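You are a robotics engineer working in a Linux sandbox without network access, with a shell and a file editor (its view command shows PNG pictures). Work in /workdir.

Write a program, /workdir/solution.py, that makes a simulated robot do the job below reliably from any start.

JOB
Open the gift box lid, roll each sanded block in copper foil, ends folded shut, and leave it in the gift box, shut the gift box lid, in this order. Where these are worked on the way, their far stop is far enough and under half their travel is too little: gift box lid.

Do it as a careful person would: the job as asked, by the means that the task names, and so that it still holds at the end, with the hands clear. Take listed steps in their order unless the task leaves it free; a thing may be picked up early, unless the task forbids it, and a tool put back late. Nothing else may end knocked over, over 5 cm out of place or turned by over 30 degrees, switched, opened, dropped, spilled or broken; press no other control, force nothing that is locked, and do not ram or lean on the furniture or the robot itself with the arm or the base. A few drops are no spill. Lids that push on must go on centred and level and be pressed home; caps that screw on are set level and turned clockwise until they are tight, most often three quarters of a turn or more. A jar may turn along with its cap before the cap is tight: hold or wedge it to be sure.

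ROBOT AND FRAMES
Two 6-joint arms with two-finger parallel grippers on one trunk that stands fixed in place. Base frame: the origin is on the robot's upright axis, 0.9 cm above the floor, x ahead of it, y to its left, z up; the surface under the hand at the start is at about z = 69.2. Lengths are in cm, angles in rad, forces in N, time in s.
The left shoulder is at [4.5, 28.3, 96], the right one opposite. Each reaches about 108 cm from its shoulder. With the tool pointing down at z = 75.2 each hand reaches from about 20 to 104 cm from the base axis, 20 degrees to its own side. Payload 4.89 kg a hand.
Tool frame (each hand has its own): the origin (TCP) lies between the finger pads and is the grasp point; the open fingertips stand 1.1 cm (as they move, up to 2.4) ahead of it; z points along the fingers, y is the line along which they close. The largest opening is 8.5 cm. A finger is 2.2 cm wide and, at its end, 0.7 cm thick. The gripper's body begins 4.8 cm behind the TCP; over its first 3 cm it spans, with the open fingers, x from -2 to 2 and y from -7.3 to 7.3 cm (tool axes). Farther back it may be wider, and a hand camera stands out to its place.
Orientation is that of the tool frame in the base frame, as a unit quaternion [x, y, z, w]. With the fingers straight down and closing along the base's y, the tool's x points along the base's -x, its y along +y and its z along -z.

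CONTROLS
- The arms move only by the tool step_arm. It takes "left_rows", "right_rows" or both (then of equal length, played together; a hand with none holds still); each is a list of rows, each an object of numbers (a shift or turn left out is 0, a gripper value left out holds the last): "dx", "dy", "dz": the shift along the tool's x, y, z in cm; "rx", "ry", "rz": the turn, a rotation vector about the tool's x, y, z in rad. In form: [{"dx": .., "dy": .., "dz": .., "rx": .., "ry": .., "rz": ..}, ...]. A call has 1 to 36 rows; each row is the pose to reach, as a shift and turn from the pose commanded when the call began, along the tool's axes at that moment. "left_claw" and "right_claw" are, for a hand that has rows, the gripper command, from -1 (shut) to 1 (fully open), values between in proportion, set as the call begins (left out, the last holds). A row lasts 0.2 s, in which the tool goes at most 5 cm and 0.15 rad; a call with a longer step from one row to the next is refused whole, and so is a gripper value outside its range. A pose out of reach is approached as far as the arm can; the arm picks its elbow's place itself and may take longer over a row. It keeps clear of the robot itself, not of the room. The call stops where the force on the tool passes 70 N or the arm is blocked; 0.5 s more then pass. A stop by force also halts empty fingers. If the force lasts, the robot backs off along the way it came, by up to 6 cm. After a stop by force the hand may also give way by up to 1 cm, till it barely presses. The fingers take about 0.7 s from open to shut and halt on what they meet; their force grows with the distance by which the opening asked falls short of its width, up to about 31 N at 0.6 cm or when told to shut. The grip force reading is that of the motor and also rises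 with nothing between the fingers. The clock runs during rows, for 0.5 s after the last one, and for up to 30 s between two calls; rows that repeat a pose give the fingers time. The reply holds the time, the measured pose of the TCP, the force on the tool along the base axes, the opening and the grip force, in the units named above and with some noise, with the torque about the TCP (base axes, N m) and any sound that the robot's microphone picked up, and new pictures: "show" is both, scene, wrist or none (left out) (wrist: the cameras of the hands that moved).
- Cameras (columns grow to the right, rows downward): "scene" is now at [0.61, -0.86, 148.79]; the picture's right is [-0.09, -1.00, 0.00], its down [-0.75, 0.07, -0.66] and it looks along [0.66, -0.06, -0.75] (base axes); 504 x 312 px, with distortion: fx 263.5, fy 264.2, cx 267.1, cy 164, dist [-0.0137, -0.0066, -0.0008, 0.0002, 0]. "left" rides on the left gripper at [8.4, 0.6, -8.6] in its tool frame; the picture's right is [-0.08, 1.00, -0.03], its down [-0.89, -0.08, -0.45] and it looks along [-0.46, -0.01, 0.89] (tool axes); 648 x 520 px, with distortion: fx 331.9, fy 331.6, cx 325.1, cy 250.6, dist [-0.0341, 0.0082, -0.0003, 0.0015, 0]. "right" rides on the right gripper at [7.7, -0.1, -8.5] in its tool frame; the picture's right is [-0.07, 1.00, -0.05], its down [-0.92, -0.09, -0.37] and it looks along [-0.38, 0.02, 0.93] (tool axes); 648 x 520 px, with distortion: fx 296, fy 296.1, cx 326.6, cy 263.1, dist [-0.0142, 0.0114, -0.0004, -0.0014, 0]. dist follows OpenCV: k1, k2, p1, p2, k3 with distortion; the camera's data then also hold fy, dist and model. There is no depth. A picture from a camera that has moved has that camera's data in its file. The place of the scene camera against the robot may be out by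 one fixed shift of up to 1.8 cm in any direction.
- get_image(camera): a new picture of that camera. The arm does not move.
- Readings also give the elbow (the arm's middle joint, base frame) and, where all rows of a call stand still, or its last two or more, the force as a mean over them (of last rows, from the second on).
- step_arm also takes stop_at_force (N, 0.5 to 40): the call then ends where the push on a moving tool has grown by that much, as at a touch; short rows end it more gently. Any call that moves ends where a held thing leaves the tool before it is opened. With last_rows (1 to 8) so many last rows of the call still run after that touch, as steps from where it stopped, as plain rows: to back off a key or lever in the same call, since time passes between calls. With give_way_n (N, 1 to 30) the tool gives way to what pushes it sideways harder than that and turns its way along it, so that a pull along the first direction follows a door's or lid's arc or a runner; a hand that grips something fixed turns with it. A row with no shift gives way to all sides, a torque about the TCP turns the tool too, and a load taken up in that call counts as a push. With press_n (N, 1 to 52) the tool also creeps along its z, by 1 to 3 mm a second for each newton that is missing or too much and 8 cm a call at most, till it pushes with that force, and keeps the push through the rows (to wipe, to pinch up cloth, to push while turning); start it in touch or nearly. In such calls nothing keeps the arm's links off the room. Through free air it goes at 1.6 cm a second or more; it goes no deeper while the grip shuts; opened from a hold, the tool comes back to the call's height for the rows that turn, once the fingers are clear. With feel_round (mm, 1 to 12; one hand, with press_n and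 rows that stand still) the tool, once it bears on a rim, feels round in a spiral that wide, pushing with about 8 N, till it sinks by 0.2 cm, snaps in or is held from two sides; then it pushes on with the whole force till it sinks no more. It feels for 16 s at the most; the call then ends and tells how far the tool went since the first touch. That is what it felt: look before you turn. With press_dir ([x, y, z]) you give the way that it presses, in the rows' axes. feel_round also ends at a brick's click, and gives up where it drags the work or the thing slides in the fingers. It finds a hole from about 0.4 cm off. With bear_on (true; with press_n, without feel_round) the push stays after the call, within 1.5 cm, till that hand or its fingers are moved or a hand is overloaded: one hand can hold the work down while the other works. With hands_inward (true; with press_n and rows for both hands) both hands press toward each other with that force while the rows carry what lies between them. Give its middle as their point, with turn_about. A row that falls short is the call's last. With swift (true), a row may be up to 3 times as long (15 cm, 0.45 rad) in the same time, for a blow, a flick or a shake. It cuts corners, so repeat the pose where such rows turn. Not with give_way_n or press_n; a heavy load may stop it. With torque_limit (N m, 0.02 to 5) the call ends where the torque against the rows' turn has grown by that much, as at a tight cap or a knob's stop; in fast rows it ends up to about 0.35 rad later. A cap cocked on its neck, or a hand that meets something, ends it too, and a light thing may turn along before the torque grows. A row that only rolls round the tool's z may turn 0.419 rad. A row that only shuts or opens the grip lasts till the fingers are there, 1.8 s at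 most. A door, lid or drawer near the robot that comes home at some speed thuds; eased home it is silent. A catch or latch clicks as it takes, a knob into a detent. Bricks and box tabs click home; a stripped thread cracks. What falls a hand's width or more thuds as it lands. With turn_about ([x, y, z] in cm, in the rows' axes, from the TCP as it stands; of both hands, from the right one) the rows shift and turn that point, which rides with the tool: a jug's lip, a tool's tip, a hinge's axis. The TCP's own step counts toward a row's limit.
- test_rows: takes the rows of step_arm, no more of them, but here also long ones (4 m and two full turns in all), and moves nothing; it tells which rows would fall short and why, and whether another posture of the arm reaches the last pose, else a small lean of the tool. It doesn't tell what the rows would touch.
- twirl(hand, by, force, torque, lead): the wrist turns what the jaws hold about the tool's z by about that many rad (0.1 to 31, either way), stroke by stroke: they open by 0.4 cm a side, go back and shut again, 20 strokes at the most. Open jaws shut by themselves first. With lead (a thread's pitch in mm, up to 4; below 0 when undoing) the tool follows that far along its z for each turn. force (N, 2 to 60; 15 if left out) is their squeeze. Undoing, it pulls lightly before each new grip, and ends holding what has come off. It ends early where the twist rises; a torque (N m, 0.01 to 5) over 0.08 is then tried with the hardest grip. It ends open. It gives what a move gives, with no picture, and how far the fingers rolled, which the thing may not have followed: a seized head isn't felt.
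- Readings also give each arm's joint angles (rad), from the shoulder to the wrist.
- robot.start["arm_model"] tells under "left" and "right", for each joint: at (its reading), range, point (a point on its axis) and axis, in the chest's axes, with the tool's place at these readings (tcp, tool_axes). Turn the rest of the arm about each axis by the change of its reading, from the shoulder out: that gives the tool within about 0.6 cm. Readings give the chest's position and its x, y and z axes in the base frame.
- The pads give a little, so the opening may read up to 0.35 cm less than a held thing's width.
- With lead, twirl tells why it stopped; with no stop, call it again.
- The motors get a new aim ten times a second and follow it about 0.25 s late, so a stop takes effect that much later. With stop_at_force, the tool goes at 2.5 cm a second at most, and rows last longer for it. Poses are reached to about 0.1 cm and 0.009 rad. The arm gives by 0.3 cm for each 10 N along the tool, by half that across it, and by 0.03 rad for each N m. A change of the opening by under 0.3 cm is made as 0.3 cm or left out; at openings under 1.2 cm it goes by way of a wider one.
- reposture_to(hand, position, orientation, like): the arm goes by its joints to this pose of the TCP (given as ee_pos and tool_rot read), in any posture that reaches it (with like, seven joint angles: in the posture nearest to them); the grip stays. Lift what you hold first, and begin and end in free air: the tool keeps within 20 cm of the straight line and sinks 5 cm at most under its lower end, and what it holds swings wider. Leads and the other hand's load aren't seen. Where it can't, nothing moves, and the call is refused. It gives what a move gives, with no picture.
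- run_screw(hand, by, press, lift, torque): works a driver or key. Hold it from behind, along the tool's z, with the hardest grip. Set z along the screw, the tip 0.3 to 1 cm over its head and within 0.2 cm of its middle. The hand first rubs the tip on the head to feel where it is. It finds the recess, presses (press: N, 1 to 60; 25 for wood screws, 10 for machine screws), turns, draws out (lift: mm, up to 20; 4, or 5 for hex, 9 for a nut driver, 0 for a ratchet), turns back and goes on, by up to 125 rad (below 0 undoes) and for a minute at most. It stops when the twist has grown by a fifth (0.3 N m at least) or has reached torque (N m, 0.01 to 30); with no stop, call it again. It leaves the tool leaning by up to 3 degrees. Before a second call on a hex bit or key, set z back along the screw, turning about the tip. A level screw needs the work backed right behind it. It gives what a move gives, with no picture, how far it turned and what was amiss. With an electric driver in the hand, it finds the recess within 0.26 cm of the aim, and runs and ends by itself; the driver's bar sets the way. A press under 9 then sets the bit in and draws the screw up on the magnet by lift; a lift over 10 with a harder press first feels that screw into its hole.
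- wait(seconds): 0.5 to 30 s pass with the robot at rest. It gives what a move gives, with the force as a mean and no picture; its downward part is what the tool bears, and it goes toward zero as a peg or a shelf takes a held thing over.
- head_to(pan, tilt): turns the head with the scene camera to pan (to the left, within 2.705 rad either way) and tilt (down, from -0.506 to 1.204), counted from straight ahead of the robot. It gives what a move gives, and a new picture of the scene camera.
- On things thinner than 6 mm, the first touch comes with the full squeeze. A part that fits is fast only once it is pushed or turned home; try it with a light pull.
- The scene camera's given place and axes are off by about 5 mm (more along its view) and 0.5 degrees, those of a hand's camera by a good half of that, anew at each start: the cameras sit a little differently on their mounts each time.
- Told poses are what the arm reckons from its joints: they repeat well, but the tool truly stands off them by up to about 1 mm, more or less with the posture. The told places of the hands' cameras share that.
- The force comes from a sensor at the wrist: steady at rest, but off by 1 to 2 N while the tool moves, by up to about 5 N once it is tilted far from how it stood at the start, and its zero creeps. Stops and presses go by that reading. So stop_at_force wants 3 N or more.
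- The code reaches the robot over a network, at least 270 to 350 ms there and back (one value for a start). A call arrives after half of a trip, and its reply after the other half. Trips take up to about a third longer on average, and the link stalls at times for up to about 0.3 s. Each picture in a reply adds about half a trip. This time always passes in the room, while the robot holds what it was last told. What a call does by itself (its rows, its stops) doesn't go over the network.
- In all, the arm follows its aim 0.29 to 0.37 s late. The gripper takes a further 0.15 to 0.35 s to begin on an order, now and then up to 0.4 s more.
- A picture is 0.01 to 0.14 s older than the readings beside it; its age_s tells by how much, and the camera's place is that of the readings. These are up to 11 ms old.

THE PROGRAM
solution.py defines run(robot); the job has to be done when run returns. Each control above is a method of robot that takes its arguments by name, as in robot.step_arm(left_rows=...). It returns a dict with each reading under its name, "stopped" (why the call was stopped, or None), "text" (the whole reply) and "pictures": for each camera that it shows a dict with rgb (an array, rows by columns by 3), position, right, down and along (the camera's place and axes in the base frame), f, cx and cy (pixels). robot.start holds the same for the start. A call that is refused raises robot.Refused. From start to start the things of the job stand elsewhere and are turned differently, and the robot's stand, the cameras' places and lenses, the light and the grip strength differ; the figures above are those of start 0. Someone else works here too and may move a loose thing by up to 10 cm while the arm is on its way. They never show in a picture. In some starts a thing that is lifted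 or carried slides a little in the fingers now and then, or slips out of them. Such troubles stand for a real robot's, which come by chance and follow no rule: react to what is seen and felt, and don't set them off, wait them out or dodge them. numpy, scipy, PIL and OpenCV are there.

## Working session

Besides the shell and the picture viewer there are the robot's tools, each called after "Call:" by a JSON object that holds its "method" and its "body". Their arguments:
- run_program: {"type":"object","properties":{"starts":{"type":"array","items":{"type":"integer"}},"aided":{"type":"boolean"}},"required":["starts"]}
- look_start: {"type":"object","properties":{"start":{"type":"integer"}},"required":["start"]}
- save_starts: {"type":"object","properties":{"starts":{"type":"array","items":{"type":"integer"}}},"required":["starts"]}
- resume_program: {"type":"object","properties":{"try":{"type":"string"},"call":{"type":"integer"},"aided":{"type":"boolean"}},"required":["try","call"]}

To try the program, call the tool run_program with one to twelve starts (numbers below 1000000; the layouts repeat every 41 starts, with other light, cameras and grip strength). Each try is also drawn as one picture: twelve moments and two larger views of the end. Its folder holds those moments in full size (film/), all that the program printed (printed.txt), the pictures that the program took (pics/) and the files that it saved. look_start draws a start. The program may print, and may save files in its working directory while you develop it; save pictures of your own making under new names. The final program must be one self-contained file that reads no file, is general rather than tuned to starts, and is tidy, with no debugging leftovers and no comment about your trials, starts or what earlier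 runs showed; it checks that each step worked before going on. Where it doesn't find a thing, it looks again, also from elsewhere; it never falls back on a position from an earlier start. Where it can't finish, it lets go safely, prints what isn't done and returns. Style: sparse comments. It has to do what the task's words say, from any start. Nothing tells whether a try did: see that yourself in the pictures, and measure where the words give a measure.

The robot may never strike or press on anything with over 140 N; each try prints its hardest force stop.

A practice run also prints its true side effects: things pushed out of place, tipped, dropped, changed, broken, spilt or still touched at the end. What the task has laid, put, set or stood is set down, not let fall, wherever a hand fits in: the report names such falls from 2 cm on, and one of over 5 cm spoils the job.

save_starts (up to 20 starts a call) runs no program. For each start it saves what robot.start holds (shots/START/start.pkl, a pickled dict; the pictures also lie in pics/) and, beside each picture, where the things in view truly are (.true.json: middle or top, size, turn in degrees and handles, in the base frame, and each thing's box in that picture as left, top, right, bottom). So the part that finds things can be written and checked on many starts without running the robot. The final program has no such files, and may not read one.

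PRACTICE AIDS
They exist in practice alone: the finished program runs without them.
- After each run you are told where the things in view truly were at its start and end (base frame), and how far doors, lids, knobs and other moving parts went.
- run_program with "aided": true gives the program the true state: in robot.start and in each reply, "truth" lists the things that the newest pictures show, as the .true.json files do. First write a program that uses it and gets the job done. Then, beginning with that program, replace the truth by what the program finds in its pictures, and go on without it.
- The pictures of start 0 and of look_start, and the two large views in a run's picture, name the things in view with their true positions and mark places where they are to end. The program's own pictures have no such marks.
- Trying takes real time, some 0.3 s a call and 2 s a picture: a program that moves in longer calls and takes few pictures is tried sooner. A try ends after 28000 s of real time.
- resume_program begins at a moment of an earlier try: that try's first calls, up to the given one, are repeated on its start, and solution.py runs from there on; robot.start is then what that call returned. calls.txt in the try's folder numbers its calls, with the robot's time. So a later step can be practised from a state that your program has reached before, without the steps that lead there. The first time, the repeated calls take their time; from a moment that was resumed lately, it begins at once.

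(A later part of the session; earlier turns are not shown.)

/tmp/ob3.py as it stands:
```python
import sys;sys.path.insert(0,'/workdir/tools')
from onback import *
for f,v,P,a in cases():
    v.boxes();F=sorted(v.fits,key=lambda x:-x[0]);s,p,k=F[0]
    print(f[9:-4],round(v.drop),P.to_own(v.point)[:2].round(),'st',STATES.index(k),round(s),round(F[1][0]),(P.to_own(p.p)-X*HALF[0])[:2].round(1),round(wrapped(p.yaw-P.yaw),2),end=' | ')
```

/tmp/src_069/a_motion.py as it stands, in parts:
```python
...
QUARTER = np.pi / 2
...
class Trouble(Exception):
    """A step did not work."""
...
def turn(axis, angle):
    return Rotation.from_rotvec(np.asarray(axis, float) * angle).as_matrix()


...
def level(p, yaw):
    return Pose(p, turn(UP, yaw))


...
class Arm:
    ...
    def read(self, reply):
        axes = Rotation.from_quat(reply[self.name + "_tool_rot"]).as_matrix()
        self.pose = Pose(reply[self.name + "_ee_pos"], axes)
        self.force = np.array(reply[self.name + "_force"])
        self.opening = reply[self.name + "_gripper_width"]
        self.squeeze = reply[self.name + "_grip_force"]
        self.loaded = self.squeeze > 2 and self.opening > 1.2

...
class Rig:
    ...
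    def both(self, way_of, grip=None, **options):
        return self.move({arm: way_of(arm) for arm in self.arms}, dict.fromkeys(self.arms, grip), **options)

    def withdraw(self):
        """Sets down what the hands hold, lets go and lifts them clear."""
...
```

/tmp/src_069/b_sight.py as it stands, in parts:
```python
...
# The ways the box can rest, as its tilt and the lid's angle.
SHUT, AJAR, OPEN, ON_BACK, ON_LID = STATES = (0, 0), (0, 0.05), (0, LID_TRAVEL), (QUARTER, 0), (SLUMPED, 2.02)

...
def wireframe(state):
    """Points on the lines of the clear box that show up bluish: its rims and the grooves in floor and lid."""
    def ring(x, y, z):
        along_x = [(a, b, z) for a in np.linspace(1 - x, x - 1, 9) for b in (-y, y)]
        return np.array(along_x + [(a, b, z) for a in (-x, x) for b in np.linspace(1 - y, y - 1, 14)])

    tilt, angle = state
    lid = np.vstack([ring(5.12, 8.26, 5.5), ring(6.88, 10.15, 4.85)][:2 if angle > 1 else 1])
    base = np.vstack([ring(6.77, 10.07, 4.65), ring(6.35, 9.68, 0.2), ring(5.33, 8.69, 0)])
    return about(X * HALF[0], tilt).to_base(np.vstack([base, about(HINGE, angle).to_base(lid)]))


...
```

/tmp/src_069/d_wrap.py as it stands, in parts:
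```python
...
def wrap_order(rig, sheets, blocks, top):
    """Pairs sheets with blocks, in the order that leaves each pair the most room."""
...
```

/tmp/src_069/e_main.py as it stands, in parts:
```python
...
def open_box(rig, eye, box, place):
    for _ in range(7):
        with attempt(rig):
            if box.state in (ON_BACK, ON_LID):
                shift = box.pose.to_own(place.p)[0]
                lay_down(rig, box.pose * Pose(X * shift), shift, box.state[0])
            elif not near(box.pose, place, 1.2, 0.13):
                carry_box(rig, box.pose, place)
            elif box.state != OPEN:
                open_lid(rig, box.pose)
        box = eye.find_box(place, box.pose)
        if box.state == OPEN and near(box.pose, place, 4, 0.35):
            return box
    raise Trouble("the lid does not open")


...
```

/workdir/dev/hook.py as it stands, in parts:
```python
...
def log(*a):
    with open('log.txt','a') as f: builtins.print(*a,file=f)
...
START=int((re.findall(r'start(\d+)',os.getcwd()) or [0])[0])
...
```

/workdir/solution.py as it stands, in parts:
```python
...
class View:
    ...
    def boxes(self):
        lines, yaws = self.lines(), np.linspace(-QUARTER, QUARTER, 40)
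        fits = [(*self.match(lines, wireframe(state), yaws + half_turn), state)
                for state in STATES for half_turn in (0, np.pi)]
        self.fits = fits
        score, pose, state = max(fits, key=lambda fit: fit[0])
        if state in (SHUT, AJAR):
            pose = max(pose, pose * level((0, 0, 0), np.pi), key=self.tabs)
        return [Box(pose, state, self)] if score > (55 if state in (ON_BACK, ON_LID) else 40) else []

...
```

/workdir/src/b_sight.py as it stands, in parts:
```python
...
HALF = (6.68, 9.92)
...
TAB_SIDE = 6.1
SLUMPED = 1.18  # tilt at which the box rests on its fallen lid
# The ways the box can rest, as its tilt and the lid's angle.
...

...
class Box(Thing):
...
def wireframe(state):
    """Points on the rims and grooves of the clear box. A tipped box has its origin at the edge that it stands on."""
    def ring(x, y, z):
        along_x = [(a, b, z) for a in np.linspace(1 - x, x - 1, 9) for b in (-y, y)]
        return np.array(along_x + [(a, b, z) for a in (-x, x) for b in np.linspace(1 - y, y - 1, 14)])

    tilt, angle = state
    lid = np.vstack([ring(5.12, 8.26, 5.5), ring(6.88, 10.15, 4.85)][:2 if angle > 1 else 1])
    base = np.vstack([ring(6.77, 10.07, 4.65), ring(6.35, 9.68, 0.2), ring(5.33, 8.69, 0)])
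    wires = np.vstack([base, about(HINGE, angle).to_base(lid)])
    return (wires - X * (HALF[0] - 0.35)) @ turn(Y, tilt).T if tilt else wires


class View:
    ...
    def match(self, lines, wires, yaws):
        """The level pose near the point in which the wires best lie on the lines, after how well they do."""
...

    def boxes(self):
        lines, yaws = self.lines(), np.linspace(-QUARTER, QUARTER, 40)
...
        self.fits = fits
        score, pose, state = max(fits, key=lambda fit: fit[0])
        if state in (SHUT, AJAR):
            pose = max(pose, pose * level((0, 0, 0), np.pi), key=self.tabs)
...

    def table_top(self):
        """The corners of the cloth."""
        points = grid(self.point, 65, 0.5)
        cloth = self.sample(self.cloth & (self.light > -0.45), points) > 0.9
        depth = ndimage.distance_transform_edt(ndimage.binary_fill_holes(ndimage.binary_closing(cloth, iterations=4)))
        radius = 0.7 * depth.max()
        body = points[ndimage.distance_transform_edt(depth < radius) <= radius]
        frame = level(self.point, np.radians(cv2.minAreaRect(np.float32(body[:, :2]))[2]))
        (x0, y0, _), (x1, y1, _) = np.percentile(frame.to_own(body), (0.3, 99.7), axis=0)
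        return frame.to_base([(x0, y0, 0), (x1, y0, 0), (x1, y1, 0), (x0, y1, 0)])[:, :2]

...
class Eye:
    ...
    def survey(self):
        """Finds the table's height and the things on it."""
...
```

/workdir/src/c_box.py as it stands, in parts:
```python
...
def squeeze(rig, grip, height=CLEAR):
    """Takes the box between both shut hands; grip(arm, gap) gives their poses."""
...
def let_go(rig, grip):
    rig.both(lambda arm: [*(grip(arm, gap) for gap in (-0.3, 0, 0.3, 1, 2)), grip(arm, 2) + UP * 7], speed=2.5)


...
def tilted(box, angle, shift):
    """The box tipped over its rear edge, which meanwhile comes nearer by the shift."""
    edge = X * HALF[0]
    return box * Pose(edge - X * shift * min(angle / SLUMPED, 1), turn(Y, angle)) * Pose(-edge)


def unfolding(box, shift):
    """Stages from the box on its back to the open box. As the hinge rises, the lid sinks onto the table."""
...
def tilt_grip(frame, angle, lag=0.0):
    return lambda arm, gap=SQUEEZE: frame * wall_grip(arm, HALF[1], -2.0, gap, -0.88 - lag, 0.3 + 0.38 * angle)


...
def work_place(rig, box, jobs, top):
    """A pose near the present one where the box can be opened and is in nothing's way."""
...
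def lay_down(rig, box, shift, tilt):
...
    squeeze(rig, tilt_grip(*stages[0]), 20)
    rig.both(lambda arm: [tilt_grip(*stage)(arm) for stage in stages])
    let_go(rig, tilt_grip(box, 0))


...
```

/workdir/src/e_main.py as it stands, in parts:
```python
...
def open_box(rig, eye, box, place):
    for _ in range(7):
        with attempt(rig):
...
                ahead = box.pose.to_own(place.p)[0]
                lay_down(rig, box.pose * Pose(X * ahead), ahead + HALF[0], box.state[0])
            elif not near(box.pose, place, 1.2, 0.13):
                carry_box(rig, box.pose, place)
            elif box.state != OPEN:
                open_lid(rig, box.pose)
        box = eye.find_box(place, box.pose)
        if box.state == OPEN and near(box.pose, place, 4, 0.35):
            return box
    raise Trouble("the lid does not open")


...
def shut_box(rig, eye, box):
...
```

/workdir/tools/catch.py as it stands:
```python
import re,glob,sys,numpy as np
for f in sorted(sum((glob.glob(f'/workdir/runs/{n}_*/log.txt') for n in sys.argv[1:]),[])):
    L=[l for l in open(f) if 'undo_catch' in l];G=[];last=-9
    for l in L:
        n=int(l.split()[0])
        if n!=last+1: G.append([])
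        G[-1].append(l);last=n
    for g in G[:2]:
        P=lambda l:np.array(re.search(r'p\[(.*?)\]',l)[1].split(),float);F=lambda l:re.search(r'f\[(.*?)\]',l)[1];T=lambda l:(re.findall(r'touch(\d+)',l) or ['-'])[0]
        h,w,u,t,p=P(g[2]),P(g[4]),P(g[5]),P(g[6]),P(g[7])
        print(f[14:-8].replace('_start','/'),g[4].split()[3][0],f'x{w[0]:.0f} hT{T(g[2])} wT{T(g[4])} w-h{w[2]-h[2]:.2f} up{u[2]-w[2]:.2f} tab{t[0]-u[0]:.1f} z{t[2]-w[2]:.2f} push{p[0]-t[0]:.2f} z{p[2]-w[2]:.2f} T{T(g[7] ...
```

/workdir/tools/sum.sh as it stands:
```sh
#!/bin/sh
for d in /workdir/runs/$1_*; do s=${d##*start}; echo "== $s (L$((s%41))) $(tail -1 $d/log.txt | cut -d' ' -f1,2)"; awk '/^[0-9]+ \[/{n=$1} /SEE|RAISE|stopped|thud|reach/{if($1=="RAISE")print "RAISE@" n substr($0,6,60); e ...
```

```bash
cd /workdir && python3 - <<'E'
p='src/b_sight.py';s=open(p).read()
old=s[s.index("        fits = [(*self.match(lines"):s.index("        self.fits = fits")]
new='''        fits = [(*self.match(lines, wireframe(state), turns), state) for state in STATES
                for turns in ((yaws / 4 - 0.33, yaws / 4 + 0.33) if state in TIPPED else (yaws, yaws + np.pi))]
'''
s=s.replace(old,new).replace("(55 if state in (ON_BACK, ON_LID) else 40)","(52 if state in TIPPED else 40)")
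s=s.replace("SHUT, AJAR, OPEN, ON_BACK, ON_LID = STATES =","SHUT, AJAR, OPEN, *TIPPED = STATES =")
open(p,'w').write(s)
p='src/e_main.py';s=open(p).read()
s=s.replace("in (ON_BACK, ON_LID)","in TIPPED");open(p,'w').write(s)
E
grep -n "TIPPED\|ON_BACK" src/*.py; python3 /tmp/ob3.py
```

```text
src/b_sight.py:12:SHUT, AJAR, OPEN, *TIPPED = STATES = (0, 0), (0, 0.05), (0, LID_TRAVEL), (1.5, 0.04), (SLUMPED, 2.02)
src/b_sight.py:169:                for turns in ((yaws / 4 - 0.33, yaws / 4 + 0.33) if state in TIPPED else (yaws, yaws + np.pi))]
src/b_sight.py:174:        return [Box(pose, state, self)] if score > (52 if state in TIPPED else 40) else []
src/e_main.py:19:            if box.state in TIPPED:
2060/s14 30 [ 6. -0.] st 4 66 65 [ 4.6 -2.5] 0.0 | 2060/s15 30 [6. 0.] st 4 70 70 [ 4.4 -0.4] 0.0 | 2060/s16 30 [6. 0.] st 4 64 64 [ 4.4 -2.5] 0.0 | 2060/s17 30 [11. -1.] st 3 54 54 [-0.   0.2] -0.0 | 2060/s18 30 [11. -1.] st 3 48 44 [-0.   0.7] -0.01 | 2060/s19 30 [0. 0.] st 3 46 45 [6.2 0.4] 0.0 | 2060/s20 30 [12. -0.] st 3 89 89 [0.1 0.1] -0.0 | 2060/s21 42 [11. -0.] st 3 71 71 [0.2 0. ] 0.0 | 2060/s22 34 [11.  8.] st 3 55 55 [0.2 0.1] -0.0 | 2060/s23 34 [ 11. -10.] st 3 45 45 [0.2 0.6] -0.01 | 2060/s25 34 [11. -2.] st 3 52 52 [0.2 0. ] 0.0 | 2060/s26 30 [0. 0.] st 3 70 70 [0.1 0.1] -0.0 | 33/s13 31 [12.  0.] st 3 90 90 [ 0.1 -0.2] -0.01 | 33/s14 30 [0. 1.] st 3 59 59 [ 0.1 -0.1] -0.0 | 33/s15 30 [12.  0.] st 3 91 91 [0.1 0. ] -0.01 | 33/s16 31 [0. 1.] st 3 59 59 [ 0.1 -0.1] -0.01 | 33/s17 43 [12. -0.] st 3 82 82 [ 0.1 -0.2] -0.0 | 33/s18 31 [-0. -1.] st 3 57 57 [ 0.  -0.1] -0.0 | 33/s19 34 [12.  9.] st 3 95 95 [ 0.1 -0.5] -0.01 | 33/s20 34 [12. -9.] st 3 105 105 [ 0.1 -0. ] -0.0 | 33/s21 34 [13. -1.] st 3 61 60 [-0.   0.9] -0.01 | 4/s13 27 [18.  0.] st 3 58 58 [-0. -0.] -0.01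 | 4/s14 28 [18.  0.] st 3 58 46 [-0. -0.] -0.0 | 4/s15 39 [18.  0.] st 3 45 45 [-0. -0.] -0.01 | 4/s23 31 [18. -2.] st 3 57 57 [-0.  -0.1] -0.0 | 8/s13 27 [15. -0.] st 4 60 60 [ 4.6 -0.9] -0.01 | 8/s14 27 [15. -0.] st 4 60 60 [ 4.6 -0.8] -0.01 | 8/s15 38 [15. -0.] st 4 40 40 [ 5.2 -0.7] -0.02 | 8/s16 34 [15.  9.] st 3 73 73 [ 0.1 -0.1] 0.0 | 8/s17 31 [15. -9.] st 3 25 25 [ 5.2 -0.1] -0.01 | 8/s19 34 [12. -0.] st 3 108 108 [ 0.1 -0. ] 0.0 | 8/s20 30 [ 0. -0.] st 3 66 66 [0.1 0. ] 0.01 | 8/s23 34 [16.  1.] st 3 86 85 [0.  0.1] 0.01 | 8/s24 30 [18.  1.] st 3 45 45 [-0.1 -0.6] -0.05 | 8/s28 29 [-0. -0.] st 3 61 61 [ 0.1 -0. ] -0.01 | 
```

```bash
cd /workdir && python3 - <<'E'
p='src/b_sight.py';s=open(p).read()
old=s[s.index("    def boxes(self):"):s.index("    def table_top")]
new='''    def boxes(self):
        lines, yaws, fits = self.lines(), np.linspace(-QUARTER, QUARTER, 40), []
        for state, doubt in zip(STATES, (0, 0, 0, 8, 25)):
            for turns in (yaws / 4 - 0.33, yaws / 4 + 0.33) if state in TIPPED else (yaws, yaws + np.pi):
                score, pose = self.match(lines, wireframe(state), turns)
                fits.append((score - doubt, pose, state))
        self.fits = fits
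        score, pose, state = max(fits, key=lambda fit: fit[0])
        if state in (SHUT, AJAR):
            pose = max(pose, pose * level((0, 0, 0), np.pi), key=self.tabs)
        return [Box(pose, state, self)] if score > 40 else []

'''
s=s.replace(old,new)
s=s.replace('''"""Points on the rims and grooves of the clear box. A tipped box has its origin at the edge that it stands on."""''','''"""Points on the lines of the clear box that show up bluish: its rims and the grooves in floor and lid."""''')
s=s.replace("@ turn(Y, tilt).T if tilt else wires","@ turn(Y, tilt).T - X * HEEL if tilt else wires")
s=s.replace("# The ways the box can rest","HEEL = 4.0      # how far the origin of a tipped box lies beyond the edge that it stands on\n# The ways the box can rest")
open(p,'w').write(s)
p='src/e_main.py';s=open(p).read()
s=s.replace("ahead + HALF[0], box.state[0])","ahead + HALF[0] + HEEL, box.state[0])");open(p,'w').write(s)
E
cat > dev/t_box2.py <<'E'
_ld=lay_down;N=[0]
def lay_down(rig,box,shift,tilt):
    N[0]+=1
    if N[0]==1 and START in(2060,8): raise Trouble('skip')
    if N[0]==1 and START in(4,33):
        stages=[s for s in unfolding(box,shift) if s[1]>1.15]
        squeeze(rig,tilt_grip(*stages[0]),20)
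        last=(tilted(box,SLUMPED,shift),*stages[-1][1:])
        rig.both(lambda arm:[tilt_grip(*s)(arm) for s in stages+[last]])
        let_go(rig,tilt_grip(*last));raise Trouble('skip')
    _ld(rig,box,shift,tilt)
def _run(robot):
    rig=Rig(robot);eye=Eye(rig)
    sheets,blocks,box=eye.survey()
    box=open_box(rig,eye,box,work_place(rig,box.pose,wrap_order(rig,sheets,blocks,eye.top),eye.top))
    shut_box(rig,eye,box);log('SEE done clicks',rig.clicks);rig.withdraw()
E
tools/build.sh dev/hook.py dev/spy.py dev/t_box2.py
```

```text
(no output)
```

Call:
{"method": "run_program", "body": {"starts": [2060,33,4,8], "aided": true}}

```text
start 2060: the program ran to its end; ended at 215 s after 78 calls; force stops 0; side effects: none; picture: runs/071_start2060/film.png
truly, at the start (base frame, cm): gift box lid middle [72.3, 15.7, 75.1], turned to -0.0 degrees (shut 0.0, open 175.0); gift box top [72.4, 15.7, 70.0], turned -115.0 degrees; copper foil sheet middle [47.3, 26.9, 69.8], its own corners [[36.7, 34.0, 70.0], [41.5, 15.6, 70.0], [57.9, 19.8, 70.0], [53.2, 38.2, 70.0]], 100% lying open; copper foil sheet middle [53.1, 4.6, 69.8], its own corners [[42.5, 11.7, 70.0], [47.2, -6.7, 70.0], [63.7, -2.5, 70.0], [59.0, 15.9, 70.0]], 100% lying open; sanded block middle [73.1, 31.2, 70.6], turned 11.0 degrees; sanded block middle [69.7, -6.7, 70.6], turned 39.0 degrees; gift box middle [72.2, 15.8, 72.1], turned -115.0 degrees
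truly, at the end (base frame, cm): gift box lid middle [74.5, 13.9, 75.1], turned to -0.0 degrees (shut 0.0, open 175.0); gift box top [74.6, 13.9, 70.0], turned -90.0 degrees; copper foil sheet middle [47.3, 26.9, 69.8], its own corners [[36.7, 34.0, 70.0], [41.5, 15.6, 70.0], [57.9, 19.8, 70.0], [53.2, 38.2, 70.0]], 100% lying open; copper foil sheet middle [53.1, 4.6, 69.8], its own corners [[42.5, 11.7, 70.0], [47.2, -6.7, 70.0], [63.7, -2.5, 70.0], [59.0, 15.9, 70.0]], 100% lying open; sanded block middle [73.1, 31.2, 70.6], turned 11.0 degrees; sanded block middle [69.7, -6.7, 70.6], turned 39.0 degrees; gift box middle [74.4, 13.9, 72.1], turned -90.0 degrees
truly, parts that move: gift box lid turns from 0 (shut) to 175 (open) degrees: -0 at the start, -0 to 175 on the way, -0 at the end

start 33: the program ran to its end; ended at 267 s after 97 calls; force stops 0; side effects: none; picture: runs/071_start33/film.png
truly, at the start (base frame, cm): gift box lid middle [77.2, -18.9, 75.7], turned to -0.0 degrees (shut 0.0, open 175.0); gift box top [77.2, -18.9, 70.6], turned 110.0 degrees; copper foil sheet middle [57.4, 7.7, 70.4], its own corners [[51.5, 19.0, 70.6], [46.9, 0.5, 70.6], [63.4, -3.5, 70.6], [67.9, 15.0, 70.6]], 100% lying open; copper foil sheet middle [52.0, -14.6, 70.4], its own corners [[46.0, -3.4, 70.6], [41.5, -21.8, 70.6], [58.0, -25.9, 70.6], [62.5, -7.4, 70.6]], 100% lying open; sanded block middle [81.8, 7.0, 71.2], turned 54.0 degrees; sanded block middle [68.6, -33.0, 71.2], turned -37.0 degrees
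truly, at the end (base frame, cm): gift box lid middle [77.3, -17.0, 75.7], turned to -0.0 degrees (shut 0.0, open 175.0); gift box top [77.4, -17.0, 70.6], turned -89.0 degrees; copper foil sheet middle [57.4, 7.7, 70.4], its own corners [[51.5, 19.0, 70.6], [46.9, 0.5, 70.6], [63.4, -3.5, 70.6], [67.9, 15.0, 70.6]], 100% lying open; copper foil sheet middle [52.0, -14.6, 70.4], its own corners [[46.0, -3.4, 70.6], [41.5, -21.8, 70.6], [58.0, -25.9, 70.6], [62.5, -7.4, 70.6]], 100% lying open; sanded block middle [81.8, 7.0, 71.2], turned 54.0 degrees; sanded block middle [68.6, -33.0, 71.2], turned -37.0 degrees; gift box middle [77.2, -17.0, 72.6], turned -89.0 degrees
truly, parts that move: gift box lid turns from 0 (shut) to 175 (open) degrees: -0 at the start, -0 to 175 on the way, -0 at the end

start 4: the program ran to its end; ended at 246 s after 93 calls; force stops 0; side effects: none; picture: runs/071_start4/film.png
truly, at the start (base frame, cm): gift box lid middle [87.2, 4.2, 75.5], turned to -0.0 degrees (shut 0.0, open 175.0); gift box top [87.3, 4.1, 70.4], turned -137.0 degrees; copper foil sheet middle [57.5, 11.1, 70.2], its own corners [[48.7, 20.3, 70.4], [49.4, 1.3, 70.4], [66.3, 1.9, 70.4], [65.7, 20.9, 70.4]], 100% lying open; copper foil sheet middle [58.3, -11.9, 70.2], its own corners [[49.5, -2.7, 70.4], [50.1, -21.7, 70.4], [67.1, -21.1, 70.4], [66.5, -2.1, 70.4]], 100% lying open; sanded block middle [71.2, 23.3, 71.0], turned 109.0 degrees; sanded block middle [73.6, -19.3, 71.0], turned -28.0 degrees
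truly, at the end (base frame, cm): gift box lid middle [87.7, 3.1, 75.5], turned to -0.0 degrees (shut 0.0, open 175.0); gift box top [87.8, 3.1, 70.4], turned -94.0 degrees; copper foil sheet middle [57.4, 11.1, 70.2], its own corners [[48.6, 20.3, 70.4], [49.3, 1.3, 70.4], [66.2, 1.9, 70.4], [65.6, 20.9, 70.4]], 100% lying open; copper foil sheet middle [58.3, -11.9, 70.2], its own corners [[49.5, -2.7, 70.4], [50.1, -21.7, 70.4], [67.1, -21.1, 70.4], [66.4, -2.1, 70.4]], 100% lying open; sanded block middle [71.2, 23.3, 71.0], turned 109.0 degrees; sanded block middle [73.6, -19.3, 71.0], turned -28.0 degrees; gift box middle [87.6, 3.1, 72.5], turned -94.0 degrees
truly, parts that move: gift box lid turns from 0 (shut) to 175 (open) degrees: -0 at the start, -0 to 175 on the way, -0 at the end

start 8: the program ran to its end; ended at 236 s after 77 calls; force stops 0; side effects: none; picture: runs/071_start8/film.png
truly, at the start (base frame, cm): gift box lid middle [82.4, 12.2, 75.7], turned to -0.0 degrees (shut 0.0, open 175.0); gift box top [82.3, 12.2, 70.6], turned 123.0 degrees; copper foil sheet middle [54.7, 21.8, 70.4], its own corners [[45.8, 30.9, 70.6], [46.7, 12.0, 70.6], [63.7, 12.8, 70.6], [62.8, 31.7, 70.6]], 100% lying open; copper foil sheet middle [55.9, -1.1, 70.4], its own corners [[47.0, 8.0, 70.6], [47.9, -11.0, 70.6], [64.8, -10.2, 70.6], [63.9, 8.8, 70.6]], 100% lying open; sanded block middle [70.7, 32.0, 71.2], turned 98.0 degrees; sanded block middle [81.5, -13.3, 71.2], turned 70.0 degrees
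truly, at the end (base frame, cm): gift box lid middle [82.5, 11.7, 75.7], turned to -0.0 degrees (shut 0.0, open 175.0); gift box top [82.6, 11.7, 70.6], turned -91.0 degrees; copper foil sheet middle [54.7, 21.8, 70.4], its own corners [[45.8, 30.9, 70.6], [46.7, 12.0, 70.6], [63.7, 12.8, 70.6], [62.8, 31.7, 70.6]], 100% lying open; copper foil sheet middle [55.9, -1.1, 70.4], its own corners [[47.0, 8.0, 70.6], [47.9, -11.0, 70.6], [64.8, -10.2, 70.6], [63.9, 8.8, 70.6]], 100% lying open; sanded block middle [70.7, 32.0, 71.2], turned 98.0 degrees; sanded block middle [81.5, -13.3, 71.2], turned 70.0 degrees; gift box middle [82.4, 11.7, 72.7], turned -91.0 degrees
truly, parts that move: gift box lid turns from 0 (shut) to 175 (open) degrees: -0 at the start, -0 to 175 on the way, -0 at the end
```

```bash
cd /workdir; tools/sum.sh 071; python3 tools/catch.py 071
```

```text
== 2060 (L10) 78 [215]
box12l off4.5 st0 sc97 f0.00 lid-0.0;box13l st0 sc92 f0.00 lid-0.0;RAISE@51 skip;box15l off4.6 st3 sc45 f0.00 lid3.2 ERR[6.2 0.1 -0.];box16l st2 sc115 f0.00 lid175.0;box17l st1 sc86 f0.00 lid2.9;72 [205] press_lid stopped in row 3 (left hand): the held thing left the tool; the commanded pose is now the m;box18l st0 sc91 f0.00 lid-0.0;done clicks 1;
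== 33 (L33) 97 [267]
box11r off1.8 st0 sc101 f0.00 lid-0.0;box12r st0 sc104 f0.00 lid-0.0;RAISE@64 skip;box13r off1.7 st4 sc45 f0.00 lid121.6 ERR[6.4 -0.1 0.1];RAISE@72 the box is not between the hands;box15r off8.4 st2 sc141 f0.00 lid175.0;box16r st2 sc143 f0.00 lid175.0;box17r st1 sc95 f0.00 lid2.9;box18r st0 sc103 f0.00 lid-0.0;done clicks 1;
== 4 (L4) 93 [246]
box11l off2.0 st0 sc85 f0.00 lid-0.0;box12l st0 sc85 f0.00 lid-0.0;RAISE@54 skip;box14l off7.2 st4 sc47 f0.00 lid123.0 ERR[6.4 -0.2 0.1];RAISE@64 the box is not between the hands;box17l off17.1 st2 sc111 f0.09 lid175.0;box18l st2 sc128 f0.00 lid175.0;box19l off1.0 st1 sc57 f0.00 lid2.9;87 [235] press_lid stopped in row 4 (left hand): the held thing left the tool; the commanded pose is now the m;box20l st0 sc84 f0.00 lid-0.0;done clicks 1;
== 8 (L8) 77 [236]
box11l off3.7 st0 sc103 f0.00 lid-0.0;box12r st0 sc85 f0.00 lid-0.0;RAISE@54 skip;box13r off4.3 st3 sc47 f0.00 lid3.0 ERR[6.2 -0. -0.];box14l st2 sc105 f0.00 lid175.0;box15r st1 sc84 f0.00 lid2.9;box16r st0 sc80 f0.00 lid-0.0;done clicks 1;
071/2060 L x76 hT14 wT13 w-h-0.08 up0.13 tab1.0 z0.15 push0.66 z0.25 T21 [-11 1 3]  12
071/33 R x75 hT13 wT13 w-h-0.19 up0.14 tab1.0 z0.16 push0.60 z0.26 T20 [-12 -1 2]  12
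071/4 L x76 hT13 wT13 w-h-0.22 up0.15 tab1.0 z0.14 push0.68 z0.25 T22 [-12 2 4]  12
071/8 L x75 hT14 wT13 w-h-0.05 up0.11 tab1.1 z0.16 push0.76 z0.27 T22 [-12 2 4]  12
```

```bash
cd /workdir && python3 - <<'E'
p='src/c_box.py';s=open(p).read()
s=s.replace("    stages = [stage for stage in unfolding(box, shift) if stage[1] < tilt + 0.075]\n","""    if tilt > SLUMPED:
        stages = unfolding(box, shift)
    else:
        stages = [(tilted(box, a, shift), a) for a in np.linspace(tilt, 0, 15)]
""");open(p,'w').write(s)
p='src/b_sight.py';s=open(p).read()
s=s.replace("SLUMPED = 1.18 ","SLUMPED = 1.08 ").replace("(SLUMPED, 2.02)","(SLUMPED, 2.11)").replace("(0, 0, 0, 8, 25)","(0, 0, 0, 5, 22)");open(p,'w').write(s)
E
rm -rf /tmp/src_072; cp -r src /tmp/src_072; tools/build.sh dev/hook.py dev/spy.py
```

```text
(no output)
```

Call:
{"method": "run_program", "body": {"starts": [3089,3095,3096,3097,3098,3100,3101,3102,3103,3105,3106,3107]}}

```text
start 3089: the program ran to its end; ended at 746 s after 264 calls; force stops 0; side effects: none; picture: runs/072_start3089/film.png
truly, at the start (base frame, cm): gift box lid middle [75.3, -16.2, 75.5], turned to -0.0 degrees (shut 0.0, open 175.0); gift box top [75.4, -16.2, 70.4], turned -113.0 degrees; copper foil sheet middle [57.5, 5.1, 70.2], its own corners [[50.9, 16.0, 70.4], [47.5, -2.7, 70.4], [64.1, -5.8, 70.4], [67.6, 12.9, 70.4]], 100% lying open; copper foil sheet middle [53.4, -17.5, 70.2], its own corners [[46.8, -6.6, 70.4], [43.3, -25.3, 70.4], [60.0, -28.4, 70.4], [63.5, -9.8, 70.4]], 100% lying open; sanded block middle [80.6, 13.7, 71.0], turned 64.0 degrees; sanded block middle [69.1, -33.7, 71.0], turned 71.0 degrees
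truly, at the end (base frame, cm): gift box lid middle [75.2, -16.4, 75.5], turned to -0.0 degrees (shut 0.0, open 175.0); gift box top [75.3, -16.4, 70.4], turned -100.0 degrees; copper foil sheet middle [78.4, -17.3, 71.7], its own corners [[76.4, -23.2, 70.8], [79.1, -10.3, 71.5], [79.3, -10.0, 71.3], [76.8, -24.8, 70.7]], 18% lying open; copper foil sheet middle [72.9, -16.3, 71.5], its own corners [[71.7, -23.0, 70.7], [73.6, -9.9, 70.8], [74.5, -8.4, 70.5], [72.1, -24.1, 70.5]], 17% lying open; gift box middle [75.1, -16.4, 72.4], turned -100.0 degrees
truly, parts that move: gift box lid turns from 0 (shut) to 175 (open) degrees: -0 at the start, -0 to 175 on the way, -0 at the end

start 3095: the program ran to its end; ended at 694 s after 265 calls; force stops 0; side effects: none; picture: runs/072_start3095/film.png
truly, at the start (base frame, cm): gift box lid middle [71.9, 6.6, 75.3], turned to -0.0 degrees (shut 0.0, open 175.0); gift box top [72.0, 6.6, 70.2], turned -83.0 degrees; copper foil sheet middle [49.5, 20.6, 70.0], its own corners [[40.7, 29.8, 70.2], [41.3, 10.8, 70.2], [58.2, 11.4, 70.2], [57.6, 30.4, 70.2]], 100% lying open; copper foil sheet middle [50.3, -2.4, 70.0], its own corners [[41.5, 6.9, 70.2], [42.1, -12.1, 70.2], [59.1, -11.6, 70.2], [58.4, 7.4, 70.2]], 100% lying open; sanded block middle [55.8, 35.5, 70.8], turned -14.0 degrees; sanded block middle [65.9, -14.5, 70.8], turned 0.0 degrees; gift box middle [71.8, 6.6, 72.3], turned -83.0 degrees
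truly, at the end (base frame, cm): gift box lid middle [75.9, 7.0, 75.3], turned to -0.0 degrees (shut 0.0, open 175.0); gift box top [76.0, 7.0, 70.2], turned -84.0 degrees; copper foil sheet middle [72.9, 6.8, 71.2], its own corners [[73.3, 12.6, 71.2], [74.0, 0.0, 71.5], [74.0, -2.0, 70.6], [72.1, 14.2, 70.7]], 14% lying open; copper foil sheet middle [78.4, 7.1, 71.3], its own corners [[78.0, 14.2, 70.6], [79.8, 1.8, 72.0], [79.9, -0.7, 71.2], [78.8, 15.1, 70.5]], 14% lying open; gift box middle [75.8, 7.0, 72.3], turned -84.0 degrees
truly, parts that move: gift box lid turns from 0 (shut) to 175 (open) degrees: -0 at the start, -0 to 175 on the way, -0 at the end

start 3096: the program ran to its end; ended at 731 s after 268 calls; force stops 0; side effects: none; picture: runs/072_start3096/film.png
truly, at the start (base frame, cm): gift box lid middle [88.5, 4.8, 75.6], turned to -0.0 degrees (shut 0.0, open 175.0); gift box top [88.4, 4.8, 70.5], turned 76.0 degrees; copper foil sheet middle [67.6, 10.9, 70.3], its own corners [[59.6, 20.8, 70.5], [58.8, 1.8, 70.5], [75.7, 1.1, 70.5], [76.5, 20.1, 70.5]], 100% lying open; copper foil sheet middle [66.7, -12.1, 70.3], its own corners [[58.7, -2.2, 70.5], [57.9, -21.2, 70.5], [74.8, -21.9, 70.5], [75.6, -2.9, 70.5]], 100% lying open; sanded block middle [83.9, 23.3, 71.1], turned 123.0 degrees; sanded block middle [92.4, -22.6, 71.1], turned 92.0 degrees
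truly, at the end (base frame, cm): gift box lid middle [86.7, 4.4, 75.6], turned to -0.0 degrees (shut 0.0, open 175.0); gift box top [86.8, 4.4, 70.5], turned -93.0 degrees; copper foil sheet middle [89.3, 4.2, 71.6], its own corners [[89.1, 10.3, 72.0], [89.4, -2.2, 71.0], [89.3, -4.4, 70.9], [89.9, 11.1, 71.7]], 14% lying open; copper foil sheet middle [84.0, 4.4, 71.5], its own corners [[84.6, 11.1, 70.8], [84.0, -2.4, 71.0], [84.0, -3.6, 70.7], [84.6, 12.8, 70.6]], 15% lying open; sanded block middle [84.2, 4.4, 71.6], turned -93.0 degrees; gift box middle [86.6, 4.4, 72.6], turned -93.0 degrees
truly, parts that move: gift box lid turns from 0 (shut) to 175 (open) degrees: -0 at the start, -0 to 175 on the way, -0 at the end

start 3097: the program ran to its end; ended at 656 s after 255 calls; force stops 0; side effects: none; picture: runs/072_start3097/film.png
truly, at the start (base frame, cm): gift box lid middle [82.4, 16.3, 75.5], turned to -0.0 degrees (shut 0.0, open 175.0); gift box top [82.5, 16.3, 70.5], turned -82.0 degrees; copper foil sheet middle [56.6, 14.8, 70.2], its own corners [[46.9, 23.0, 70.5], [49.4, 4.2, 70.5], [66.2, 6.5, 70.5], [63.7, 25.4, 70.5]], 100% lying open; copper foil sheet middle [59.7, -8.0, 70.2], its own corners [[50.0, 0.3, 70.5], [52.6, -18.5, 70.5], [69.4, -16.3, 70.5], [66.8, 2.6, 70.5]], 100% lying open; sanded block middle [67.5, 18.3, 71.1], turned -80.0 degrees; sanded block middle [76.1, -3.4, 71.1], turned -156.0 degrees
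truly, at the end (base frame, cm): gift box lid middle [82.3, 16.0, 75.5], turned to -0.0 degrees (shut 0.0, open 175.0); gift box top [82.4, 16.0, 70.5], turned -91.0 degrees; copper foil sheet middle [79.4, 16.1, 71.6], its own corners [[79.9, 23.0, 71.4], [79.9, 10.2, 70.9], [79.7, 7.8, 71.2], [79.9, 23.9, 70.8]], 15% lying open; copper foil sheet middle [85.0, 15.7, 71.5], its own corners [[85.4, 21.8, 71.1], [85.1, 9.2, 71.4], [85.3, 7.5, 70.8], [86.2, 23.4, 70.6]], 15% lying open; sanded block middle [79.7, 16.0, 71.6], turned -92.0 degrees; gift box middle [82.2, 16.0, 72.5], turned -91.0 degrees
truly, parts that move: gift box lid turns from 0 (shut) to 175 (open) degrees: -0 at the start, -0 to 175 on the way, -0 at the end

start 3098: the program ran to its end; ended at 692 s after 256 calls; force stops 0; side effects: none; picture: runs/072_start3098/film.png
truly, at the start (base frame, cm): gift box lid middle [76.7, 1.5, 75.4], turned to -0.0 degrees (shut 0.0, open 175.0); gift box top [76.8, 1.4, 70.3], turned -142.0 degrees; copper foil sheet middle [54.1, 11.0, 70.1], its own corners [[45.8, 20.7, 70.3], [45.5, 1.7, 70.3], [62.4, 1.4, 70.3], [62.7, 20.4, 70.3]], 100% lying open; copper foil sheet middle [53.8, -12.0, 70.1], its own corners [[45.5, -2.3, 70.3], [45.2, -21.3, 70.3], [62.1, -21.6, 70.3], [62.4, -2.6, 70.3]], 100% lying open; sanded block middle [70.1, 22.7, 70.9], turned -151.0 degrees; sanded block middle [73.6, -19.2, 70.9], turned -138.0 degrees; gift box middle [76.6, 1.6, 72.4], turned -142.0 degrees
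truly, at the end (base frame, cm): gift box lid middle [76.7, 1.4, 75.4], turned to -0.0 degrees (shut 0.0, open 175.0); gift box top [76.8, 1.4, 70.3], turned -90.0 degrees; copper foil sheet middle [79.2, 1.6, 71.4], its own corners [[80.8, 7.4, 70.9], [79.4, -4.5, 71.1], [79.7, -6.3, 70.7], [79.4, 9.2, 70.7]], 15% lying open; copper foil sheet middle [74.3, 1.8, 71.5], its own corners [[74.0, -4.4, 70.9], [73.8, 8.3, 70.7], [74.5, 10.1, 71.0], [74.6, -4.9, 70.4]], 15% lying open; gift box middle [76.6, 1.4, 72.4], turned -90.0 degrees
truly, parts that move: gift box lid turns from 0 (shut) to 175 (open) degrees: -0 at the start, -0 to 175 on the way, -0 at the end

start 3100: the program ran to its end; ended at 693 s after 267 calls; force stops 0; side effects: none; picture: runs/072_start3100/film.png
truly, at the start (base frame, cm): gift box lid middle [84.0, 9.2, 76.1], turned to -0.0 degrees (shut 0.0, open 175.0); gift box top [84.0, 9.2, 71.0], turned -24.0 degrees; copper foil sheet middle [61.4, 15.3, 70.8], its own corners [[51.5, 23.3, 71.0], [54.6, 4.6, 71.0], [71.3, 7.3, 71.0], [68.2, 26.1, 71.0]], 100% lying open; copper foil sheet middle [65.2, -7.4, 70.8], its own corners [[55.3, 0.6, 71.0], [58.4, -18.1, 71.0], [75.1, -15.4, 71.0], [72.0, 3.4, 71.0]], 100% lying open; sanded block middle [69.5, 33.6, 71.6], turned -117.0 degrees; sanded block middle [84.2, -15.8, 71.6], turned 118.0 degrees; gift box middle [84.0, 9.1, 73.1], turned -24.0 degrees
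truly, at the end (base frame, cm): gift box lid middle [84.1, 8.9, 76.1], turned to -0.0 degrees (shut 0.0, open 175.0); gift box top [84.2, 8.9, 71.0], turned -93.0 degrees; copper foil sheet middle [81.4, 9.5, 72.2], its own corners [[83.2, 14.9, 72.3], [81.5, 3.0, 71.3], [81.0, 1.6, 71.1], [82.5, 17.5, 71.5]], 15% lying open; copper foil sheet middle [86.8, 8.9, 72.1], its own corners [[87.4, 15.8, 71.7], [86.9, 2.2, 72.0], [86.8, 1.1, 71.4], [87.0, 16.8, 71.7]], 15% lying open; gift box middle [84.0, 8.9, 73.1], turned -93.0 degrees
truly, parts that move: gift box lid turns from 0 (shut) to 175 (open) degrees: -0 at the start, -0 to 175 on the way, -0 at the end

start 3101: the program ran to its end; ended at 722 s after 269 calls; force stops 0; side effects: none; picture: runs/072_start3101/film.png
truly, at the start (base frame, cm): gift box lid middle [84.5, 18.1, 76.3], turned to -0.0 degrees (shut 0.0, open 175.0); gift box top [84.6, 18.1, 71.2], turned -95.0 degrees; copper foil sheet middle [59.5, 27.5, 71.0], its own corners [[53.0, 38.5, 71.2], [49.3, 19.9, 71.2], [66.0, 16.6, 71.2], [69.6, 35.2, 71.2]], 100% lying open; copper foil sheet middle [55.1, 5.0, 71.0], its own corners [[48.6, 15.9, 71.2], [44.9, -2.7, 71.2], [61.5, -6.0, 71.2], [65.2, 12.6, 71.2]], 100% lying open; sanded block middle [77.0, 35.9, 71.7], turned -149.0 degrees; sanded block middle [74.3, -11.5, 71.7], turned 41.0 degrees
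truly, at the end (base frame, cm): gift box lid middle [84.7, 17.7, 76.3], turned to -0.0 degrees (shut 0.0, open 175.0); gift box top [84.8, 17.7, 71.2], turned -97.0 degrees; copper foil sheet middle [81.9, 18.5, 72.3], its own corners [[83.0, 24.2, 71.8], [81.4, 12.0, 72.3], [81.3, 11.4, 71.5], [83.6, 26.6, 71.6]], 14% lying open; copper foil sheet middle [87.3, 17.7, 72.2], its own corners [[88.2, 23.4, 71.5], [86.5, 11.0, 71.9], [86.5, 9.5, 71.5], [89.3, 25.5, 71.4]], 15% lying open; gift box middle [84.6, 17.7, 73.2], turned -97.0 degrees
truly, parts that move: gift box lid turns from 0 (shut) to 175 (open) degrees: -0 at the start, -0 to 175 on the way, -0 at the end

start 3102: the program ran to its end; ended at 708 s after 266 calls; force stops 0; side effects: none; picture: runs/072_start3102/film.png
truly, at the start (base frame, cm): gift box lid middle [79.0, 11.5, 76.1], turned to -0.0 degrees (shut 0.0, open 175.0); gift box top [79.0, 11.4, 71.0], turned 179.0 degrees; copper foil sheet middle [54.6, 19.0, 70.7], its own corners [[45.3, 27.8, 71.0], [46.9, 8.9, 71.0], [63.8, 10.2, 71.0], [62.3, 29.2, 71.0]], 100% lying open; copper foil sheet middle [56.4, -3.9, 70.7], its own corners [[47.2, 4.9, 71.0], [48.7, -14.0, 71.0], [65.6, -12.7, 71.0], [64.1, 6.2, 71.0]], 100% lying open; sanded block middle [58.7, 37.1, 71.6], turned 11.0 degrees; sanded block middle [57.5, -19.9, 71.6], turned 160.0 degrees
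truly, at the end (base frame, cm): gift box lid middle [79.1, 11.5, 76.1], turned to -0.0 degrees (shut 0.0, open 175.0); gift box top [79.2, 11.5, 71.0], turned -91.0 degrees; copper foil sheet middle [76.3, 11.5, 72.2], its own corners [[77.8, 17.5, 72.6], [77.1, 5.8, 71.4], [76.1, 3.5, 71.1], [77.1, 18.8, 71.1]], 15% lying open; copper foil sheet middle [81.8, 11.7, 72.1], its own corners [[82.2, 18.0, 71.2], [81.7, 5.8, 71.8], [81.6, 3.6, 71.1], [82.1, 19.8, 71.2]], 14% lying open; gift box middle [79.0, 11.5, 73.0], turned -91.0 degrees
truly, parts that move: gift box lid turns from 0 (shut) to 175 (open) degrees: -0 at the start, -0 to 175 on the way, -0 at the end

start 3103: the program ran to its end; ended at 745 s after 278 calls; force stops 0; side effects: none; picture: runs/072_start3103/film.png
truly, at the start (base frame, cm): gift box lid middle [88.6, -2.8, 74.6], turned to -0.0 degrees (shut 0.0, open 175.0); gift box top [88.6, -2.7, 69.5], turned 10.0 degrees; copper foil sheet middle [66.3, 9.4, 69.3], its own corners [[58.8, 19.7, 69.5], [57.0, 0.8, 69.5], [73.9, -0.8, 69.5], [75.7, 18.1, 69.5]], 100% lying open; copper foil sheet middle [64.2, -13.5, 69.3], its own corners [[56.7, -3.2, 69.5], [54.8, -22.1, 69.5], [71.7, -23.7, 69.5], [73.5, -4.8, 69.5]], 100% lying open; sanded block middle [73.7, 24.9, 70.1], turned 153.0 degrees; sanded block middle [84.1, -19.5, 70.1], turned 95.0 degrees
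truly, at the end (base frame, cm): gift box lid middle [86.8, -1.1, 74.6], turned to -0.0 degrees (shut 0.0, open 175.0); gift box top [86.9, -1.1, 69.5], turned -91.0 degrees; copper foil sheet middle [89.7, -0.9, 70.6], its own corners [[89.9, 6.0, 70.0], [90.0, -6.9, 70.5], [90.2, -7.7, 70.4], [90.8, 7.6, 69.7]], 14% lying open; copper foil sheet middle [84.0, -1.2, 70.7], its own corners [[84.4, 5.6, 69.9], [84.2, -7.1, 71.3], [84.5, -9.5, 70.2], [84.1, 6.8, 69.7]], 14% lying open; gift box middle [86.7, -1.1, 71.6], turned -91.0 degrees
truly, parts that move: gift box lid turns from 0 (shut) to 175 (open) degrees: -0 at the start, -0 to 175 on the way, -0 at the end

start 3105: the program ran to its end; ended at 738 s after 265 calls; force stops 0; side effects: none; picture: runs/072_start3105/film.png
truly, at the start (base frame, cm): gift box lid middle [88.7, 9.2, 74.7], turned to -0.0 degrees (shut 0.0, open 175.0); gift box top [88.7, 9.3, 69.6], turned -16.0 degrees; copper foil sheet middle [67.3, 8.4, 69.4], its own corners [[59.7, 18.6, 69.6], [58.0, -0.4, 69.6], [74.9, -1.8, 69.6], [76.6, 17.1, 69.6]], 100% lying open; copper foil sheet middle [65.4, -14.5, 69.4], its own corners [[57.8, -4.3, 69.6], [56.1, -23.3, 69.6], [73.0, -24.7, 69.6], [74.7, -5.8, 69.6]], 100% lying open; sanded block middle [83.1, 23.0, 70.2], turned 172.0 degrees; sanded block middle [83.3, -24.1, 70.2], turned -48.0 degrees
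truly, at the end (base frame, cm): gift box lid middle [86.8, 4.7, 74.7], turned to -0.0 degrees (shut 0.0, open 175.0); gift box top [86.9, 4.7, 69.6], turned -93.0 degrees; copper foil sheet middle [89.6, 4.4, 70.9], its own corners [[91.5, 10.8, 70.7], [90.8, -2.4, 70.7], [88.9, -3.7, 69.9], [89.9, 11.3, 70.7]], 17% lying open; copper foil sheet middle [84.0, 4.9, 70.7], its own corners [[84.8, 11.5, 70.2], [83.0, -1.6, 70.9], [84.2, -3.2, 69.7], [85.3, 12.9, 69.7]], 17% lying open; sanded block middle [89.8, 4.4, 70.7], turned 88.0 degrees; sanded block middle [84.3, 4.8, 70.7], turned 87.0 degrees; gift box middle [86.7, 4.7, 71.7], turned -93.0 degrees
truly, parts that move: gift box lid turns from 0 (shut) to 175 (open) degrees: -0 at the start, -0 to 175 on the way, -0 at the end

start 3106: the program ran to its end; ended at 691 s after 259 calls; force stops 0; side effects: none; picture: runs/072_start3106/film.png
truly, at the start (base frame, cm): gift box lid middle [75.8, -1.9, 75.8], turned to -0.0 degrees (shut 0.0, open 175.0); gift box top [75.9, -1.8, 70.7], turned -27.0 degrees; copper foil sheet middle [52.9, 11.3, 70.5], its own corners [[44.1, 20.5, 70.7], [44.8, 1.5, 70.7], [61.7, 2.1, 70.7], [61.1, 21.1, 70.7]], 100% lying open; copper foil sheet middle [53.8, -11.7, 70.5], its own corners [[45.0, -2.4, 70.7], [45.6, -21.4, 70.7], [62.6, -20.9, 70.7], [61.9, -1.9, 70.7]], 100% lying open; sanded block middle [70.1, 17.4, 71.3], turned 132.0 degrees; sanded block middle [73.9, -19.2, 71.3], turned -82.0 degrees; gift box middle [75.8, -2.0, 72.8], turned -27.0 degrees
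truly, at the end (base frame, cm): gift box lid middle [75.9, 0.2, 75.8], turned to -0.0 degrees (shut 0.0, open 175.0); gift box top [76.0, 0.2, 70.7], turned -91.0 degrees; copper foil sheet middle [73.1, 0.5, 71.9], its own corners [[73.5, 6.3, 71.0], [73.2, -5.9, 71.0], [73.9, -7.1, 70.9], [73.0, 8.3, 70.9]], 15% lying open; copper foil sheet middle [79.2, 0.3, 71.8], its own corners [[79.0, -6.3, 71.4], [79.2, 6.5, 71.4], [79.9, 8.2, 71.2], [79.3, -7.9, 71.2]], 15% lying open; gift box middle [75.8, 0.2, 72.8], turned -91.0 degrees
truly, parts that move: gift box lid turns from 0 (shut) to 175 (open) degrees: -0 at the start, -0 to 175 on the way, -0 at the end

start 3107: the program ran to its end; ended at 709 s after 258 calls; force stops 0; side effects: none; picture: runs/072_start3107/film.png
truly, at the start (base frame, cm): gift box lid middle [83.1, 7.8, 75.6], turned to -0.0 degrees (shut 0.0, open 175.0); gift box top [83.2, 7.9, 70.6], turned -80.0 degrees; copper foil sheet middle [63.4, 15.8, 70.3], its own corners [[53.7, 24.0, 70.6], [56.4, 5.2, 70.6], [73.2, 7.7, 70.6], [70.4, 26.5, 70.6]], 100% lying open; copper foil sheet middle [66.8, -6.9, 70.3], its own corners [[57.1, 1.3, 70.6], [59.8, -17.5, 70.6], [76.6, -15.1, 70.6], [73.9, 3.7, 70.6]], 100% lying open; sanded block middle [75.0, 33.6, 71.2], turned 46.0 degrees; sanded block middle [84.4, -14.4, 71.2], turned 160.0 degrees
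truly, at the end (base frame, cm): gift box lid middle [85.2, 7.6, 75.6], turned to -0.0 degrees (shut 0.0, open 175.0); gift box top [85.3, 7.6, 70.6], turned -92.0 degrees; copper foil sheet middle [82.3, 7.7, 71.6], its own corners [[83.0, 13.8, 71.7], [82.5, 0.8, 71.4], [83.5, 0.8, 70.7], [82.6, 15.7, 70.8]], 16% lying open; copper foil sheet middle [87.8, 7.4, 71.6], its own corners [[88.0, 14.0, 71.3], [88.7, 1.2, 71.2], [88.3, 0.1, 70.9], [88.1, 15.3, 70.7]], 15% lying open; gift box middle [85.1, 7.6, 72.6], turned -92.0 degrees
truly, parts that move: gift box lid turns from 0 (shut) to 175 (open) degrees: -0 at the start, -0 to 175 on the way, -0 at the end
```

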